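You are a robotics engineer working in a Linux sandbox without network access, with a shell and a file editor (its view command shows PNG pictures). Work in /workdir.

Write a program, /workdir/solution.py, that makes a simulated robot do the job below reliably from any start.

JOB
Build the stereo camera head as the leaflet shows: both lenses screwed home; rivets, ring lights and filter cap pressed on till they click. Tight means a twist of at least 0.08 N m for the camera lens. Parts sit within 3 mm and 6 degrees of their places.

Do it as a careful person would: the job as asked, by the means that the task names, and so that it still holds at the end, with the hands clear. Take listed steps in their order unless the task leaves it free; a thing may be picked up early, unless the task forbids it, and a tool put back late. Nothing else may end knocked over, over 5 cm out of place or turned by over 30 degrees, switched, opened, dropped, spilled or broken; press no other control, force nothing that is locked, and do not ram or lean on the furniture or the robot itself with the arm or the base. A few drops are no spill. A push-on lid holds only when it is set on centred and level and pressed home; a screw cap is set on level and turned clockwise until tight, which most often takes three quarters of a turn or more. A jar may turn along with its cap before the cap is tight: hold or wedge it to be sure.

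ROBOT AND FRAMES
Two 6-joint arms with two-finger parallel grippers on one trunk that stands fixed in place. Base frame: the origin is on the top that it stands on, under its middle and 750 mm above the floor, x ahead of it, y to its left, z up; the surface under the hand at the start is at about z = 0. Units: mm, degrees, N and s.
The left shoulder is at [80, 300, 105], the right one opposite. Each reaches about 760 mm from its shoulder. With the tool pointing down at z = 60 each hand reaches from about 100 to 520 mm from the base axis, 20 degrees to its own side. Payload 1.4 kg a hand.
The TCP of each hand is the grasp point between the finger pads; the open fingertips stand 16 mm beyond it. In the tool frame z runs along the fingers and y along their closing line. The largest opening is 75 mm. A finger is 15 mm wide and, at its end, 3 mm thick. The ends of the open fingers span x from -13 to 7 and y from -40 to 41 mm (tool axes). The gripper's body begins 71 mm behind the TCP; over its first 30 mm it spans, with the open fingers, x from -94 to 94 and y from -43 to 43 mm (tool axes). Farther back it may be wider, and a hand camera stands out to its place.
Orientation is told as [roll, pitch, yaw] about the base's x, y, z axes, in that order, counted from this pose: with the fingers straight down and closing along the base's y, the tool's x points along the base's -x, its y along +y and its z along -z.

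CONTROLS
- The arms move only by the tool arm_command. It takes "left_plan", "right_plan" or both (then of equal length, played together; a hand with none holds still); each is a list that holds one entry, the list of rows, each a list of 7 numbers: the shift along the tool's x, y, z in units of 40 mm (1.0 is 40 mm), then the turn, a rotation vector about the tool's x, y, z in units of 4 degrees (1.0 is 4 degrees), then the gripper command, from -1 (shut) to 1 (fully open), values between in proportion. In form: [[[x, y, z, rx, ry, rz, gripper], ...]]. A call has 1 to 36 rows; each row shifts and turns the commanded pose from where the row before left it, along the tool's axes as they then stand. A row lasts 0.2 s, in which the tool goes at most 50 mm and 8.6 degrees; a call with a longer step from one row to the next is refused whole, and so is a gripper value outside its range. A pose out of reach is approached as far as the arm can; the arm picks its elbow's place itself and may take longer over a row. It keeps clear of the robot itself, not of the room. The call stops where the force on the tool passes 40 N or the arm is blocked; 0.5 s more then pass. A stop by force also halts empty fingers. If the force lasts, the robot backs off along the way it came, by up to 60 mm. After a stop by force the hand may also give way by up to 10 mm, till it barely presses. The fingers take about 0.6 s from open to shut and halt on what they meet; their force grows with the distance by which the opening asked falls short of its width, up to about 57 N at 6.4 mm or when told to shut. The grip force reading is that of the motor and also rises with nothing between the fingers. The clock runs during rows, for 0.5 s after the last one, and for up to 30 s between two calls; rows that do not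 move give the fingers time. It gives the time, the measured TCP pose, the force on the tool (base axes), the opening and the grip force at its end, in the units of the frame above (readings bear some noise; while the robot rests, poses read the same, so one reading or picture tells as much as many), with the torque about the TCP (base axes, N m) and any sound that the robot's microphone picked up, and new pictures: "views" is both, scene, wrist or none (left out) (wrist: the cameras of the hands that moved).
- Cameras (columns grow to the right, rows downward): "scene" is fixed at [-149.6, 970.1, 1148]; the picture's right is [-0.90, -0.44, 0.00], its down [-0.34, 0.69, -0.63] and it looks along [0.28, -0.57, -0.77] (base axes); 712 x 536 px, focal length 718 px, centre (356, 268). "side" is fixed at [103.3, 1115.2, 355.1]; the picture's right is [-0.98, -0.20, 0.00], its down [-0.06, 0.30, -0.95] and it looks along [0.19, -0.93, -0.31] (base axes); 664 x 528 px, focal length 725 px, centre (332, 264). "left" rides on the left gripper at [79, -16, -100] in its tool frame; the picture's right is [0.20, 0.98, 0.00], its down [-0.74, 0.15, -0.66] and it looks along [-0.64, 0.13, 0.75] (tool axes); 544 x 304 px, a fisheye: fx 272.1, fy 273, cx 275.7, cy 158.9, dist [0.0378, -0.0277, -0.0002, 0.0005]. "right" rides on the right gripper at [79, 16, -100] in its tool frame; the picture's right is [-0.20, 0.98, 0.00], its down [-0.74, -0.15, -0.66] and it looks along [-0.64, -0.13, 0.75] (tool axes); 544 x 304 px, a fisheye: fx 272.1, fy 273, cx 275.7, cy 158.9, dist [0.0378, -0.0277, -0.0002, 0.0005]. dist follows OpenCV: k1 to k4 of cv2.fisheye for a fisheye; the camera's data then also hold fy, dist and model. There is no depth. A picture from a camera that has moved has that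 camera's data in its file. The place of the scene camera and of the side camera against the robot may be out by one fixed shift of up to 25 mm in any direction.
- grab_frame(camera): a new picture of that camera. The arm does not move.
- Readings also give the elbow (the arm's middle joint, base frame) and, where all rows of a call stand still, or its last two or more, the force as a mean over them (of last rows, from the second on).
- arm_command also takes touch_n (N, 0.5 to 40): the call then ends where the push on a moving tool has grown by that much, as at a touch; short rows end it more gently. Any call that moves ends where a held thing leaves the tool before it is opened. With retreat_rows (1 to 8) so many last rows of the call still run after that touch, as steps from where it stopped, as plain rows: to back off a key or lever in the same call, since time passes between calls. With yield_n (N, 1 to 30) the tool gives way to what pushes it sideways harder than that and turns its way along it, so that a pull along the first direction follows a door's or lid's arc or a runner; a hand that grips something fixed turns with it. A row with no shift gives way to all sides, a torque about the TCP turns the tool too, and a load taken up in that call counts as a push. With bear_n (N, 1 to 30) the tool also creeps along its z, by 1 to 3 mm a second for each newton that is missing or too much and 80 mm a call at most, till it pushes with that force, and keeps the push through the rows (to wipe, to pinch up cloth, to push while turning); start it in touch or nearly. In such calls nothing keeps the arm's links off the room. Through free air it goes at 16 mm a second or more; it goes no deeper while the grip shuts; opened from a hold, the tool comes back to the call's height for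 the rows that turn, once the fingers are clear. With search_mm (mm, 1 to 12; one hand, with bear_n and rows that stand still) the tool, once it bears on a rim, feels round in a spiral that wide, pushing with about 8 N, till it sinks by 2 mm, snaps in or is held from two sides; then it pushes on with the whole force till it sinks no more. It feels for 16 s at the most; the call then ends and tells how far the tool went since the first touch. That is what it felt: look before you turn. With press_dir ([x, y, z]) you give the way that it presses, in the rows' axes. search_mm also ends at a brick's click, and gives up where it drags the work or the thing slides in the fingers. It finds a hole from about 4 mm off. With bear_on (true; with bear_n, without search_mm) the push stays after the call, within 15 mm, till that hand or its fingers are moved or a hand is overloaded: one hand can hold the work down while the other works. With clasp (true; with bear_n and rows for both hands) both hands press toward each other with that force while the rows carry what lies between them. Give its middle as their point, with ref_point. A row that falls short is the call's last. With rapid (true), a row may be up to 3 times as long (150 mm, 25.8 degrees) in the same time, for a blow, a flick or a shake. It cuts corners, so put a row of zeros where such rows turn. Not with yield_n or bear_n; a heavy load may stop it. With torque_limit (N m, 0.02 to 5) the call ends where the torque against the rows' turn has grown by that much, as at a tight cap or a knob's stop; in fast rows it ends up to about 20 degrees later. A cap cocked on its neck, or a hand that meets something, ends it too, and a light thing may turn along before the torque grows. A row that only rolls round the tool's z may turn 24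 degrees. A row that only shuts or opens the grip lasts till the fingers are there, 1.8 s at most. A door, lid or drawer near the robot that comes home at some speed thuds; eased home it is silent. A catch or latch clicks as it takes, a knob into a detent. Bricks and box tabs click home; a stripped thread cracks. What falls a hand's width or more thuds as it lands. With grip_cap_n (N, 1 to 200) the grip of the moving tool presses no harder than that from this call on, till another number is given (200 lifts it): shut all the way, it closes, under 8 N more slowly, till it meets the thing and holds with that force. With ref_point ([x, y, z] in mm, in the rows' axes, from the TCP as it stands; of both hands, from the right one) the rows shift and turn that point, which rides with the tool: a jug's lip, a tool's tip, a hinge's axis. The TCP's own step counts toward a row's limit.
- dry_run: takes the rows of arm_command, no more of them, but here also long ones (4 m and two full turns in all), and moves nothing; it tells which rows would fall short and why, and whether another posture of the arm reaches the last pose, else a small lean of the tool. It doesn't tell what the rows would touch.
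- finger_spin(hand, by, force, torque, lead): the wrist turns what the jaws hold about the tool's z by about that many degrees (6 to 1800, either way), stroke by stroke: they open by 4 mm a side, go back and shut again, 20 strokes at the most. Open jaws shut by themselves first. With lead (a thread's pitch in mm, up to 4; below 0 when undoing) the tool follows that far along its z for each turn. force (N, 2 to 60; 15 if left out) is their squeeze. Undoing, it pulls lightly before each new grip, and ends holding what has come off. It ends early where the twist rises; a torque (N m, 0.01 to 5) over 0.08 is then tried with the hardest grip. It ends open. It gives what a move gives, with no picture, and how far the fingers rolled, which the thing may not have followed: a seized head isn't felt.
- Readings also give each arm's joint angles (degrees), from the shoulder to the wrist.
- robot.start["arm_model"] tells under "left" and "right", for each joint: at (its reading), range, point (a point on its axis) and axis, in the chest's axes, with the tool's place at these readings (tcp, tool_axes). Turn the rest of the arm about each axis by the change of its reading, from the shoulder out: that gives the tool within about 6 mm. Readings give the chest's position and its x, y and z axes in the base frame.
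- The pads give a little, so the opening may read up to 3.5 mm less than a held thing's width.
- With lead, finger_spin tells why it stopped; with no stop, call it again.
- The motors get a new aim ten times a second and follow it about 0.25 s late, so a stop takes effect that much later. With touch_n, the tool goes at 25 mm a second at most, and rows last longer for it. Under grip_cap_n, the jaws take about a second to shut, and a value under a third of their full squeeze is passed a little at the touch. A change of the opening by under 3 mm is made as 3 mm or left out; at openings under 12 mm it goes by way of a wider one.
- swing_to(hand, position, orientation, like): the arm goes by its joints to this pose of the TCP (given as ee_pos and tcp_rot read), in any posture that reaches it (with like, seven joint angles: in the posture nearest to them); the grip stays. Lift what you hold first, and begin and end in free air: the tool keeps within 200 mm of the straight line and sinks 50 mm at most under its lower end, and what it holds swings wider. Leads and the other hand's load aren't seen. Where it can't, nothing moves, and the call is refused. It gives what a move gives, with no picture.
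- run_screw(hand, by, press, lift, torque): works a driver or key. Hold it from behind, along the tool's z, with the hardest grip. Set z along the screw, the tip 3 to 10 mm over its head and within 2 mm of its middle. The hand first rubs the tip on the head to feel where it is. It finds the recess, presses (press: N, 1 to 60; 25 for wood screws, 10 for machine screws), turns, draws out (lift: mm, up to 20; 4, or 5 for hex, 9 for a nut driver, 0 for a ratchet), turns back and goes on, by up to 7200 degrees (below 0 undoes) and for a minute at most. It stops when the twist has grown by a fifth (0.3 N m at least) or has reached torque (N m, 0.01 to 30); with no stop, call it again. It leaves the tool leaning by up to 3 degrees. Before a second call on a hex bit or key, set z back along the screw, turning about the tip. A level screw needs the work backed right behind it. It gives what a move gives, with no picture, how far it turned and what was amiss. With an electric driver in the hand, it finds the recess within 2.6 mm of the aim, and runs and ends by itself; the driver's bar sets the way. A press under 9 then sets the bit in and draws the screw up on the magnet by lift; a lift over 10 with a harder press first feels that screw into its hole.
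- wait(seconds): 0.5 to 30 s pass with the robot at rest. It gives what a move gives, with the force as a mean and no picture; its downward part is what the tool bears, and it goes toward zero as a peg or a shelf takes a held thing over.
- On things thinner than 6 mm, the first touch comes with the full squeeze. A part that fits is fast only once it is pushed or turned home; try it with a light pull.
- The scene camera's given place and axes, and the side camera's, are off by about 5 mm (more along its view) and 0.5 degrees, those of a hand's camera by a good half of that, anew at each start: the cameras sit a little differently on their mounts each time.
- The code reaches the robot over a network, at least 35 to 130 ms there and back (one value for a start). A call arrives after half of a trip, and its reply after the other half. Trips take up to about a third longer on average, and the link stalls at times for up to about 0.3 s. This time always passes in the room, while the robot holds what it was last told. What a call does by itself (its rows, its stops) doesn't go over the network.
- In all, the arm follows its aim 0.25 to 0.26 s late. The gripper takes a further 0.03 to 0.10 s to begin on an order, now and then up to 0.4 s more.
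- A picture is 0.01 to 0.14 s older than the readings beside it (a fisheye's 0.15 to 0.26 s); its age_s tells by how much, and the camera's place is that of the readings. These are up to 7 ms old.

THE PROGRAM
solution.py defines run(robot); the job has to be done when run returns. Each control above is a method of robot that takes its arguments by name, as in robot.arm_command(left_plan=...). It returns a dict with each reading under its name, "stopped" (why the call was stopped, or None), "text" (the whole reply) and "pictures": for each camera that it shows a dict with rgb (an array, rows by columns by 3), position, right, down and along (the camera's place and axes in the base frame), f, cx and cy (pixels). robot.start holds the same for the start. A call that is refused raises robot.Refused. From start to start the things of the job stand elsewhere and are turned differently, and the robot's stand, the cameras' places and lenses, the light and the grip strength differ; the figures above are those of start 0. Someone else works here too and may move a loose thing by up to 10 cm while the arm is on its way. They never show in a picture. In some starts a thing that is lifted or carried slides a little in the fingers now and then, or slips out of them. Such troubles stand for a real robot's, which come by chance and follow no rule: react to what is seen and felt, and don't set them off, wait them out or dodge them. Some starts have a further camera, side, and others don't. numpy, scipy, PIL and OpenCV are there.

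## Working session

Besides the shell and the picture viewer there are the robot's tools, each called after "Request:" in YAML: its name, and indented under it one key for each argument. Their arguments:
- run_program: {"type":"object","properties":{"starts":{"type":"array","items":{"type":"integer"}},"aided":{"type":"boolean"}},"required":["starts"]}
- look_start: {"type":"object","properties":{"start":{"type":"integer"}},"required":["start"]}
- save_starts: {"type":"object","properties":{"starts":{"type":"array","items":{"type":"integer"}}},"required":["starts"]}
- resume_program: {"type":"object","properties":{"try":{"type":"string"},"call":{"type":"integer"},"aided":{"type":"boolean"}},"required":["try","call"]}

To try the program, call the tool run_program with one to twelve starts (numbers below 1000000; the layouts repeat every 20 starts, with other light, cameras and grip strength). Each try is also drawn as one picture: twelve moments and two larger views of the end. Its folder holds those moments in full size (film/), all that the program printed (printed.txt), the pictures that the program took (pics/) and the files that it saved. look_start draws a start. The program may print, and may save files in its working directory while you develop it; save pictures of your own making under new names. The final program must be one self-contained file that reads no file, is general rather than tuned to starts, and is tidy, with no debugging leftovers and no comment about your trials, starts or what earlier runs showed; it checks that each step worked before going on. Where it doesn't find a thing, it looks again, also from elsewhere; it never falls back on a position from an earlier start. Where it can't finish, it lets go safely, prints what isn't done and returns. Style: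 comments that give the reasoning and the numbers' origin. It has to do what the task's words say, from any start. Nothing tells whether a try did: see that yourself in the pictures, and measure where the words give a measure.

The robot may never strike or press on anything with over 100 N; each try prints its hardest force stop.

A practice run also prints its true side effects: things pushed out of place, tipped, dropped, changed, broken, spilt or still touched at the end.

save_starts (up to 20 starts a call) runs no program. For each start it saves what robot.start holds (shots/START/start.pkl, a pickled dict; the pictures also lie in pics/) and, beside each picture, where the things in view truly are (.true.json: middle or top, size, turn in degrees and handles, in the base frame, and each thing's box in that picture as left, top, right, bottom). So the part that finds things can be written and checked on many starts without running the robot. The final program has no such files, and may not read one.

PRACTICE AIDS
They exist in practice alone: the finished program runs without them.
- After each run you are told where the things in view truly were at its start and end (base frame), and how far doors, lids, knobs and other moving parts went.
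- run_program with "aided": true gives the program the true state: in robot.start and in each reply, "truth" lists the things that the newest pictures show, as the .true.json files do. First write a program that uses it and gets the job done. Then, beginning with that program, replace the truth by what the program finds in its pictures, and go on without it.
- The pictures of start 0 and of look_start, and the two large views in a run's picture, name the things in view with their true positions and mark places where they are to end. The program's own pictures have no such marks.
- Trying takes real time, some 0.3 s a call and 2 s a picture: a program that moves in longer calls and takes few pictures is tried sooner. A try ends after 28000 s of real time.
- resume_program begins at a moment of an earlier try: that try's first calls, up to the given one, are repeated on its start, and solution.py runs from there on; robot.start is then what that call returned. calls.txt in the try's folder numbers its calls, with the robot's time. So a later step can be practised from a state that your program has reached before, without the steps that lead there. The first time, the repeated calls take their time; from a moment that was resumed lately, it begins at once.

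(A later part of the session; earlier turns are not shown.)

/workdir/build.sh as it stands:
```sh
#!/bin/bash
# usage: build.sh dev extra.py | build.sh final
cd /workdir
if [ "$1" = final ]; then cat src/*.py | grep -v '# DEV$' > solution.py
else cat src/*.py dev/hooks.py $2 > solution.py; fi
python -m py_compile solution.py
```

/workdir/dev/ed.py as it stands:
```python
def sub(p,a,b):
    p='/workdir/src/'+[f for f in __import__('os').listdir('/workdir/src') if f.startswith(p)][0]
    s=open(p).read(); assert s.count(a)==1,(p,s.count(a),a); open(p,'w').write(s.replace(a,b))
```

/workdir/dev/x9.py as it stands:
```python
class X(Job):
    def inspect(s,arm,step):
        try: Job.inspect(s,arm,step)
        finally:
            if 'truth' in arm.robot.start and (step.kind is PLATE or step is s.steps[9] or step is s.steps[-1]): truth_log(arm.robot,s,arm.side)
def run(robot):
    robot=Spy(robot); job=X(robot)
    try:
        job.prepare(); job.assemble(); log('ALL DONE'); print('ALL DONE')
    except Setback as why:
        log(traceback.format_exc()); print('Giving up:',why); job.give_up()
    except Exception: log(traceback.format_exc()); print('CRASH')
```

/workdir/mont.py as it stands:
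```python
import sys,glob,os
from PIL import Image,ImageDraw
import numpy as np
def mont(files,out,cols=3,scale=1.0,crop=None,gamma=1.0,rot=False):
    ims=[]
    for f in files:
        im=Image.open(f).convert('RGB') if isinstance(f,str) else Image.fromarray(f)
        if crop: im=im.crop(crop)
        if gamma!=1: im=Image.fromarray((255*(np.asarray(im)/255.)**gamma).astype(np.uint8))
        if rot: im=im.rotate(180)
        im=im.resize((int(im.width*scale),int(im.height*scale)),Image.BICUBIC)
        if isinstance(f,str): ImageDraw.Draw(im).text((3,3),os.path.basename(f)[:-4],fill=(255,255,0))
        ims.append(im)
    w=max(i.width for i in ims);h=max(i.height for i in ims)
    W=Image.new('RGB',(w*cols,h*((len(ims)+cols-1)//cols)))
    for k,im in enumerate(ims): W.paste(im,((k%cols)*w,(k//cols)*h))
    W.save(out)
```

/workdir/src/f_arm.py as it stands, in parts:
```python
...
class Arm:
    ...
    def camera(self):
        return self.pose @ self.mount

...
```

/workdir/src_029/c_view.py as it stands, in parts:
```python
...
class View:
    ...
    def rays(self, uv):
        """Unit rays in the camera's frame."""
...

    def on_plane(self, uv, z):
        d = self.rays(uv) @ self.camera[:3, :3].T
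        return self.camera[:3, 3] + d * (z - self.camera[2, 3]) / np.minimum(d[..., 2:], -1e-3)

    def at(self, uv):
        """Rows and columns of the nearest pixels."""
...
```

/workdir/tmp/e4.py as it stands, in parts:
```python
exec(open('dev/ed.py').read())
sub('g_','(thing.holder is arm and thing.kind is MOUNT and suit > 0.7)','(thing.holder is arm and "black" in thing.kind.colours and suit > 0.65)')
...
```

```bash
cd /workdir && grep -l on_plane dev/*.py src/*.py; for n in 1351 1642 1645 1692 1709 1716 1926; do sed -n ${n}p solution.py; done; sed -n '1395,1500p' runs/029_start63/log.txt | grep -v -E ' share |head pan' | cut -c1-170
```

```text
src/c_view.py
        return self.lookout(arm, np.clip(norm(point - arm.base), 150, 370), np.clip(arm.bearing(flat(*point)), -80, 80), twist)
        rivets = [Step(RIVET, at(*c, FACE_Z - SHANK), FACE_Z, 0.5, 0, plate_hole(*c), POST_Z, self.press, 2) for c in CORNERS]
        rings = [Step(RING, on(lens, FACE_Z), LENS_Z + 27.3, 0.8, ledge=MOUNT_TOP, finish=self.press, stop=2) for lens in lenses]
        self.pick(arm, housing, self.best_grasp(arm, housing, lambda g: 5 * carry(goal, g) + self.reach_cost(arm, goal @ g.hold)))
        if all(t.known and outline_gap(plate.pose, PLATE.half, apply(t.pose, t.kind.margin @ np.eye(2, 3))) > 3 for t in under):
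        places = [flat(x, side * y, 0, yaw) for x in range(180, 301, 15) for y in range(100, 361, 15) for yaw in range(0, 360, 30)]
        self.hand_over(part, self.housing, spread(0.4, 0.1, 0.1, 0.4 if part.kind.period else 0.01), self.housing.pose @ pose)
 711  1248 hover 0.27 [ 0.22 -0.46  2.99 -0.09  0.11 -0.16]
 712  1250 dipped [ 0.95 -1.84  0.24 -1.07 -0.1  -0.06] [0.29, -0.82, 5.31]
 713  1251 dipped [ 0.76 -1.81  0.06 -1.35  0.24 -0.16] [-0.11, -0.79, 6.58]
 719  1261 hover 0.06 [ 0.16  0.61  1.46 -0.08 -0.03 -0.15]
 720  1264 dipped [ 0.41 -0.7   0.66 -0.89  0.12 -0.15] [0.17, -0.7, 5.09]
 721  1265 dipped [ 0.12 -0.7   0.36 -0.89  0.12 -0.15] [0.33, -0.49, 5.43]
 724  1270 hover 0.50 [ 0.17 -0.08  1.46  0.07  0.07  0.01]
 725  1273 dipped [ 0.3  -1.64  0.96 -0.64 -0.06 -0.2 ] [0.61, -0.86, 4.22]
 726  1274 dipped [-0.09 -1.72  0.59 -0.93  0.3   0.1 ] [0.04, -0.77, 6.78]
 728  1277 hover 0.33 [ 0.69  0.52  2.14  0.11 -0.08 -0.37]
 729  1279 dipped [ 0.35 -0.07  0.97 -0.17  0.05 -0.27] [-0.31, -0.72, 5.2]
 730  1281 dipped [ 0.37 -0.05  0.65 -0.98  0.42 -0.37] [-0.06, -0.45, 6.28]
 736  1290 hover 0.20 [-0.16  0.57  1.66 -0.    0.01 -0.06]
 737  1293 dipped [-0.09 -1.06  0.71 -0.97 -0.21  0.04] [-0.23, -1.21, 5.27]
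 738  1294 dipped [-0.16 -1.28  0.5  -0.98  0.01 -0.06] [0.26, -1.02, 6.29]
 738  1294 SETBACK the ring light won't go in
 739  1295 seat cost 0.81 65.04
 742  1298 STATE over 14 wall 3348.79 cpu 70.46
```

```bash
cd /workdir && sed -n '1330,1560p' runs/029_start63/log.txt | grep -v -E ' share |head pan' | cut -c1-170; cat dev/sh.py | head -30; ls runs/029_start63 | head -20
```

```text
 699  1226 hover 1.64 [-0.65 -1.26  2.1  -0.56 -0.07 -0.34]
 701  1229 hover 0.35 [ 0.4   0.01  2.11 -0.18  0.05  0.23]
 702  1232 dipped [ 0.78 -0.52  0.67 -0.63  0.03  0.23] [0.2, -1.17, 5.06]
 703  1233 dipped [ 0.64 -1.47  0.05 -1.22  0.19  0.23] [0.52, -0.82, 6.94]
 706  1238 hover 0.14 [0.27 0.28 2.74 0.14 0.17 0.05]
 707  1241 dipped [ 0.74 -1.03  0.08 -0.93  0.22  0.05] [0.13, -0.34, 5.67]
 708  1242 dipped [ 0.45 -1.08 -0.1  -1.12  0.53  0.05] [0.26, -0.72, 7.42]
 711  1248 hover 0.27 [ 0.22 -0.46  2.99 -0.09  0.11 -0.16]
 712  1250 dipped [ 0.95 -1.84  0.24 -1.07 -0.1  -0.06] [0.29, -0.82, 5.31]
 713  1251 dipped [ 0.76 -1.81  0.06 -1.35  0.24 -0.16] [-0.11, -0.79, 6.58]
 719  1261 hover 0.06 [ 0.16  0.61  1.46 -0.08 -0.03 -0.15]
 720  1264 dipped [ 0.41 -0.7   0.66 -0.89  0.12 -0.15] [0.17, -0.7, 5.09]
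 721  1265 dipped [ 0.12 -0.7   0.36 -0.89  0.12 -0.15] [0.33, -0.49, 5.43]
 724  1270 hover 0.50 [ 0.17 -0.08  1.46  0.07  0.07  0.01]
 725  1273 dipped [ 0.3  -1.64  0.96 -0.64 -0.06 -0.2 ] [0.61, -0.86, 4.22]
 726  1274 dipped [-0.09 -1.72  0.59 -0.93  0.3   0.1 ] [0.04, -0.77, 6.78]
 728  1277 hover 0.33 [ 0.69  0.52  2.14  0.11 -0.08 -0.37]
 729  1279 dipped [ 0.35 -0.07  0.97 -0.17  0.05 -0.27] [-0.31, -0.72, 5.2]
 730  1281 dipped [ 0.37 -0.05  0.65 -0.98  0.42 -0.37] [-0.06, -0.45, 6.28]
 736  1290 hover 0.20 [-0.16  0.57  1.66 -0.    0.01 -0.06]
 737  1293 dipped [-0.09 -1.06  0.71 -0.97 -0.21  0.04] [-0.23, -1.21, 5.27]
 738  1294 dipped [-0.16 -1.28  0.5  -0.98  0.01 -0.06] [0.26, -1.02, 6.29]
 738  1294 SETBACK the ring light won't go in
 739  1295 seat cost 0.81 65.04
 742  1298 STATE over 14 wall 3348.79 cpu 70.46
 746  1306 hover 1.83 [ 0.28 -1.52  3.29 -0.05  0.02 -0.22]
 748  1309 hover 0.39 [ 0.18  0.57  1.94 -0.03  0.15  0.22]
 749  1312 dipped [ 0.53 -0.63  0.63 -0.75  0.26  0.22] [0.24, -0.62, 5.37]
 750  1313 dipped [ 0.36 -0.91  0.27 -1.07  0.52  0.22] [0.39, -0.47, 5.1]
 752  1316 hover 0.64 [ 0.71  0.02  1.68  0.02 -0.03 -0.01]
 753  1318 dipped [ 1.   -1.91  0.51 -0.88 -0.06  0.09] [0.22, -0.88, 5.25]
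 754  1320 dipped [ 0.53 -1.65  0.31 -1.06  0.24 -0.11] [0.47, -0.76, 6.1]
# usage: sh.py scale cols run:n,n,n run:n-m ...
import sys,glob
sys.path.insert(0,'/workdir')
from mont import mont
fs=[]
for a in sys.argv[3:]:
    r,ns=a.split(':'); all_=sorted(glob.glob(f'/workdir/runs/{r}/o/0*.jpg'))
    for n in ns.split(','):
        lo,hi=(n.split('-')*2)[:2]; fs+=[f for f in all_ if int(lo)<=int(f[-8:-4])<=int(hi)]
mont(fs,'/workdir/tmp/a.png',int(sys.argv[2]),float(sys.argv[1])); print([f[-8:-4] for f in fs])
calls.txt
film
film.png
log.txt
o
pics
printed.txt
solution.py
```

```bash
cd /workdir && sed -n '1560,1700p' runs/029_start63/log.txt | grep -v -E ' share |head pan' | cut -c1-170; ls runs/029_start63/o | tail -30; grep -n -E 'PLACED (lens|ring)|in hand' runs/029_start63/log.txt | tail -8
```

```text
 757  1325 hover 0.39 [ 0.63 -0.2   1.92 -0.11  0.14  0.09]
 758  1327 dipped [ 0.14 -0.89 -4.47 -1.2   0.62 -0.21] [-0.17, -0.5, -0.22]
 759  1330 sunk 51.10 [-0.11 -0.46  4.35 -0.44 -0.18 -0.21] level 50.15 [0.69, 0.38, 0.27]
 760  1332 sunk 46.30 [ 0.14 -0.31  2.91 -0.   -0.14 -0.01] level 48.71 [0.47, 0.92, 2.78]
 761  1332 seen [ 0.07 -0.72  2.49 -0.41 -0.16  0.06]
 762  1334 bear 8 [ 0.44 -1.08  1.96 -0.1  -0.19  0.06] [0.16, 0.72, 7.89]
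 763  1336 bear 12 [ 0.43 -1.09  1.56 -0.1  -0.19  0.06] [-0.19, 0.52, 10.7]
 764  1338 bear 16 [ 0.6  -1.17  0.89 -0.38 -0.06  0.06] [-0.46, -0.22, 15.82]
 765  1340   !! arm_command  heard: snap
 765  1340 bear 20 [ 0.39 -1.19 -0.1  -0.37 -0.06  0.06] [-0.77, 1.55, 17.78]
 769  1344 PLACED ring light True [ 0.07 -0.44  0.15 -0.12  0.1  -0.  ] 45.95
 771  1352 ALL DONE
state_142.pkl
state_158.pkl
state_174.pkl
state_188.pkl
state_201.pkl
state_215.pkl
state_229.pkl
state_246.pkl
state_260.pkl
state_273.pkl
state_288.pkl
state_315.pkl
state_330.pkl
state_359.pkl
state_372.pkl
state_395.pkl
state_409.pkl
state_428.pkl
state_441.pkl
state_458.pkl
state_471.pkl
state_533.pkl
state_549.pkl
state_609.pkl
state_622.pkl
state_644.pkl
state_660.pkl
state_679.pkl
state_696.pkl
state_742.pkl
966: 533   895 PLACED lens True [ 0.13 -0.02 -0.01  0.01  0.08 -0.  ] 49.09
981: 546   913 in hand [-0.53 -0.24 29.49] 1.13
1069: 609  1065 PLACED lens True [ 0.82 -0.06  0.11 -0.28  0.13 -0.  ] 49.21
1081: 619  1081 in hand [-0.53  1.12 18.96] 3.12
1195: 657  1150 in hand [-0.2   0.01 20.27] 0.99
1290: 679  1192 PLACED ring light True [-0.16  0.18  0.16  0.02 -0.    0.  ] 45.96
1301: 693  1214 in hand [-0.27 -0.13 20.78] 1.54
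1618: 769  1344 PLACED ring light True [ 0.07 -0.44  0.15 -0.12  0.1  -0.  ] 45.95
```

```bash
cd /workdir && ls runs/029_start63/o | grep jpg | tail -24 | tr '\n' ' '; grep -n -E 'ring light share|lens share' runs/029_start63/log.txt | tail -40 | cut -c1-170
```

```text
0666.jpg 0670.jpg 0679.jpg 0682.jpg 0684.jpg 0687.jpg 0690.jpg 0693.jpg 0696.jpg 0699.jpg 0701.jpg 0706.jpg 0711.jpg 0719.jpg 0724.jpg 0728.jpg 0736.jpg 0742.jpg 0746.jpg 0748.jpg 0752.jpg 0757.jpg 0761.jpg 0769.jpg 1422: 724  1270       . ring light share 0.85 n 14 [50.83 -0.26 45.86] 105.00
1428: 724  1270       . lens share 0.69 n 47 [-49.37   0.04  49.11] 30.00
1429: 724  1270       . lens share 0.00 n 0 [50.53 -0.71 49.09] 30.00
1435: 724  1270     ring light share 0.86 n 69 tint 0.84 0.40 [-0.01  0.01 -0.01 -0.03  0.06  0.  ]
1442: 728  1277       . ring light share 0.86 n 14 [50.83 -0.26 45.86] 105.00
1448: 728  1277       . lens share 0.77 n 43 [-49.39   0.06  49.11] 30.00
1449: 728  1277       . lens share 0.00 n 0 [50.53 -0.71 49.09] 30.00
1455: 728  1277     ring light share 0.87 n 71 tint 0.84 0.38 [-0.    0.01 -0.   -0.02  0.03  0.  ]
1462: 736  1290       . ring light share 0.89 n 16 [50.85 -0.28 45.86] 105.00
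1468: 736  1290       . lens share 0.66 n 45 [-49.43   0.03  49.12] 30.00
1469: 736  1290       . lens share 0.00 n 0 [50.52 -0.71 49.09] 30.00
1475: 736  1290     ring light share 0.87 n 71 tint 0.84 0.39 [ 0.01  0.02 -0.02 -0.01  0.02 -0.  ]
1484: 742  1298       . ring light share 0.87 n 20 [50.85 -0.3  45.86] 105.00
1490: 742  1298       . lens share 0.74 n 27 [-49.45   0.03  49.11] 30.00
1491: 742  1298       . lens share 0.00 n 0 [50.52 -0.72 49.09] 30.00
1497: 742  1298     ring light share 0.80 n 71 tint 0.84 0.48 [ 0.01 -0.01 -0.09 -0.11  0.05  0.  ]
1502: 746  1306       . ring light share 0.85 n 13 [50.85 -0.33 45.87] 105.00
1508: 746  1306       . lens share 0.68 n 50 [-49.48   0.    49.12] 30.00
1509: 746  1306       . lens share 0.00 n 0 [50.51 -0.75 49.09] 30.00
1515: 746  1306     ring light share 0.85 n 71 tint 0.84 0.39 [ 0.01  0.02 -0.02 -0.02  0.01 -0.  ]
1520: 748  1309       . ring light share 0.90 n 17 [50.88 -0.35 45.87] 105.00
1526: 748  1309       . lens share 0.72 n 44 [-49.53   0.    49.12] 30.00
1527: 748  1309       . lens share 0.00 n 0 [50.51 -0.75 49.09] 30.00
1533: 748  1309     ring light share 0.88 n 71 tint 0.84 0.38 [ 0.01  0.01 -0.01 -0.02 -0.   -0.  ]
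1540: 752  1316       . ring light share 0.86 n 14 [50.89 -0.36 45.87] 105.00
1546: 752  1316       . lens share 0.67 n 48 [-49.53   0.01  49.12] 30.00
1547: 752  1316       . lens share 0.00 n 0 [50.5  -0.76 49.09] 30.00
1553: 752  1316     ring light share 0.87 n 71 tint 0.83 0.37 [ 0.01  0.   -0.01 -0.02  0.01 -0.  ]
1560: 757  1325       . ring light share 0.86 n 14 [50.89 -0.37 45.87] 105.00
1566: 757  1325       . lens share 0.64 n 48 [-49.54   0.01  49.13] 30.00
1567: 757  1325       . lens share 0.00 n 0 [50.5  -0.77 49.09] 30.00
1573: 757  1325     ring light share 0.87 n 71 tint 0.84 0.39 [ 0.02 -0.01 -0.02 -0.04  0.01  0.  ]
1581: 761  1332       . ring light share 0.00 n 0 [50.88 -0.37 45.87] 105.00
1587: 761  1332       . lens share 0.67 n 96 [-49.66   0.05  49.13] 30.00
1588: 761  1332       . lens share 0.00 n 0 [50.48 -0.77 49.09] 30.00
1594: 761  1332     ring light share 0.87 n 43 tint 0.72 0.23 [-0.11 -0.12 -0.01 -0.48  0.24  0.01]
1604: 769  1344       . ring light share 0.80 n 12 [50.98 -0.49 45.87] 105.00
1610: 769  1344       . lens share 0.72 n 104 [-49.75   0.03  49.13] 30.00
1611: 769  1344       . lens share 0.00 n 0 [50.48 -0.78 49.09] 30.00
1617: 769  1344     ring light share 0.82 n 62 tint 0.87 0.21 [ 0.13 -0.59  0.52 -0.28  0.09  0.01]
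```

```bash
cd /workdir && grep -H -E 'left the tool|slipped out|has slid' runs/*/log.txt | grep SETBACK | cut -c1-190; ls -d runs/* | sed 's/_start.*//' | uniq -c | tr '\n' ' '
```

```text
runs/012_start4/log.txt:  79   141 SETBACK the sensor board has slid in the fingers
runs/012_start4/log.txt:  96   173 SETBACK the sensor board has slid in the fingers
runs/012_start4/log.txt: 114   207 SETBACK the sensor board has slid in the fingers
runs/012_start4/log.txt: 132   242 SETBACK the sensor board has slid in the fingers
runs/012_start4/log.txt: 149   274 SETBACK the sensor board has slid in the fingers
runs/014_start0/log.txt: 201   360 SETBACK the dot projector has slid in the fingers
runs/014_start0/log.txt: 252   463 SETBACK the dot projector has slid in the fingers
runs/014_start0/log.txt: 285   529 SETBACK the dot projector has slid in the fingers
runs/014_start0/log.txt: 316   595 SETBACK the dot projector has slid in the fingers
runs/014_start0/log.txt: 343   652 SETBACK the dot projector has slid in the fingers
runs/015_start1/log.txt: 269   461 SETBACK the rivet has slid in the fingers
runs/015_start14/log.txt: 235   400 SETBACK the rivet has slid in the fingers
runs/015_start14/log.txt: 250   419 SETBACK the rivet has slid in the fingers
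runs/015_start14/log.txt: 265   439 SETBACK the rivet has slid in the fingers
runs/015_start14/log.txt: 280   458 SETBACK the rivet has slid in the fingers
runs/015_start14/log.txt: 296   480 SETBACK the rivet has slid in the fingers
runs/015_start2/log.txt: 282   475 SETBACK the rivet has slid in the fingers
runs/015_start2/log.txt: 298   497 SETBACK the rivet has slid in the fingers
runs/015_start2/log.txt: 313   516 SETBACK the rivet has slid in the fingers
runs/015_start2/log.txt: 328   535 SETBACK the rivet has slid in the fingers
runs/015_start3/log.txt: 269   442 SETBACK the rivet has slid in the fingers
runs/015_start3/log.txt: 304   491 SETBACK the rivet has slid in the fingers
runs/015_start3/log.txt: 320   514 SETBACK the rivet has slid in the fingers
runs/015_start5/log.txt: 283   541 SETBACK the rivet has slid in the fingers
runs/015_start5/log.txt: 298   562 SETBACK the rivet has slid in the fingers
runs/015_start5/log.txt: 318   589 SETBACK the rivet has slid in the fingers
runs/015_start5/log.txt: 337   617 SETBACK the rivet has slid in the fingers
runs/015_start8/log.txt: 299   490 SETBACK the rivet has slid in the fingers
runs/015_start8/log.txt: 326   529 SETBACK the rivet has slid in the fingers
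runs/017_start1/log.txt: 650  1171 SETBACK the filter cap has slid in the fingers
runs/017_start14/log.txt: 302   515 SETBACK the rivet has slid in the fingers
runs/017_start8/log.txt: 224   370 SETBACK the dot projector has slid in the fingers
runs/017_start8/log.txt: 250   414 SETBACK the dot projector has slid in the fingers
runs/017_start8/log.txt: 367   620 SETBACK the rivet has slid in the fingers
runs/024_start35/log.txt: 640  1149 SETBACK the face plate has slid in the fingers
runs/024_start35/log.txt: 769  1382 SETBACK the face plate has slid in the fingers
runs/024_start36/log.txt: 270   440 SETBACK the dot projector has slid in the fingers
runs/024_start39/log.txt: 278   440 SETBACK the left arm was stopped: stopped in row 5 (left hand): the held thing left the tool; the commanded pose is now the measured one
runs/025_start42/log.txt: 688  1186 SETBACK the ring light has slid in the fingers
runs/028_start21/log.txt: 209   331 SETBACK the lens mount has slid in the fingers
runs/028_start21/log.txt: 393   647 SETBACK the dot projector has slid in the fingers
runs/028_start45/log.txt: 195   298 SETBACK the lens mount has slid in the fingers
runs/028_start45/log.txt: 278   440 SETBACK the dot projector has slid in the fingers
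runs/029_start48/log.txt: 268   415 SETBACK the dot projector has slid in the fingers
runs/029_start56/log.txt: 271   433 SETBACK the dot projector has slid in the fingers
runs/029_start56/log.txt: 319   507 SETBACK the left arm was stopped: stopped in row 9 (left hand): the held thing left the tool; the commanded pose is now the measured one
runs/029_start59/log.txt: 220   346 SETBACK the lens mount has slid in the fingers
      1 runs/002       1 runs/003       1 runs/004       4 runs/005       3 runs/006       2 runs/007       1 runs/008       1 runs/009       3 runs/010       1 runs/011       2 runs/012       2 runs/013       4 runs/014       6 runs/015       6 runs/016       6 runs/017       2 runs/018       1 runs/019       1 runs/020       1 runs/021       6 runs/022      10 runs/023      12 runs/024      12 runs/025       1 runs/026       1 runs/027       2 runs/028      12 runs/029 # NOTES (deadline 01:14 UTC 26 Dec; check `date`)
```

```bash
cd /workdir && python - <<'EOF'
exec(open('dev/ed.py').read())
sub('c_', '''    def on_plane(self, uv, z):
        d = self.rays(uv) @ self.camera[:3, :3].T
        return self.camera[:3, 3] + d * (z - self.camera[2, 3]) / np.minimum(d[..., 2:], -1e-3)

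''', '')
EOF
grep -n 'rays(' src/*.py dev/hooks.py dev/x9.py; ./build.sh final; awk 'length>120 {print FILENAME":"FNR": "$0}' src/*.py | grep -v '# DEV$'
```

```text
src/c_view.py:63:    def rays(self, uv):
src/c_view.py:83:         return cv2.remap(self.rgb, rows, None, cv2.INTER_LINEAR, borderMode=cv2.BORDER_REPLICATE).reshape(*uv.shape[:-1], 3)
src/d_parts.py:49:         tops = np.max([prism.top * prism.holds(np.c_[grid, np.full(len(grid), prism.top - 0.01)]) for prism in prisms], 0)
src/f_arm.py:156:         plan = [[*(row[:3] / 40).tolist(), *(row[3:6] / 4).tolist(), float(row[6] / 37.5 - 1)] for row in np.array(rows)]
src/f_arm.py:262:         path = self.line(self.leaning(raised(self.pose, CLEAR - self.pose[2, 3]))) if self.pose[2, 3] < CLEAR - 3 else []
src/f_arm.py:315:             self.take(self.robot.swing_to(hand=self.side, position=self.aim[:3, 3].tolist(), orientation=angles.tolist()))
src/g_watch.py:141:             return None if shown < 0.5 or (thing.holder is arm and "black" in thing.kind.colours and suit > 0.65) else False
src/g_watch.py:234:         return self.lookout(arm, np.clip(norm(point - arm.base), 150, 370), np.clip(arm.bearing(flat(*point)), -80, 80), twist)
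src/g_watch.py:256:             self.survey(arm, [self.facing(arm, thing.pose[:2, 3], twist) for twist in (-20, 25)], [], lambda: thing.sure)
src/h_hands.py:149:                     + 10 * max(118 - outline_gap(T, half, self.feet), 0) + 10 * max(corners[:, 0].max() + 25 - STAND_X, 0))
src/i_job.py:31:         self.entry, self.within, self.span, self.ledge, self.finish, self.stop = entry, within, span, ledge, finish, stop
src/i_job.py:68:         rivets = [Step(RIVET, at(*c, FACE_Z - SHANK), FACE_Z, 0.5, 0, plate_hole(*c), POST_Z, self.press, 2) for c in CORNERS]
src/i_job.py:71:         rings = [Step(RING, on(lens, FACE_Z), LENS_Z + 27.3, 0.8, ledge=MOUNT_TOP, finish=self.press, stop=2) for lens in lenses]
src/i_job.py:119:         self.pick(arm, housing, self.best_grasp(arm, housing, lambda g: 5 * carry(goal, g) + self.reach_cost(arm, goal @ g.hold)))
src/i_job.py:137:         if all(t.known and outline_gap(plate.pose, PLATE.half, apply(t.pose, t.kind.margin @ np.eye(2, 3))) > 3 for t in under):
src/i_job.py:144:         places = [flat(x, side * y, 0, yaw) for x in range(180, 301, 15) for y in range(100, 361, 15) for yaw in range(0, 360, 30)]
src/i_job.py:210:             arm.travel(self.mouth(step, step.entry + 22) @ flat(y=np.sign(arm.grasp.pose[1, 3]) * -50) @ inv(part.local))
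src/i_job.py:245:         """Lower the part on its seat's axis toward height z. The soft joints make 0.5 N of each mm that it stays short."""
src/i_job.py:365:         self.hand_over(part, self.housing, spread(0.4, 0.1, 0.1, 0.4 if part.kind.period else 0.01), self.housing.pose @ pose)
src/i_job.py:372:         part = step.part = step.part or min(self.loose(step.kind), key=lambda t: (not t.sure, not t.known, t.pose[0, 3]))
```

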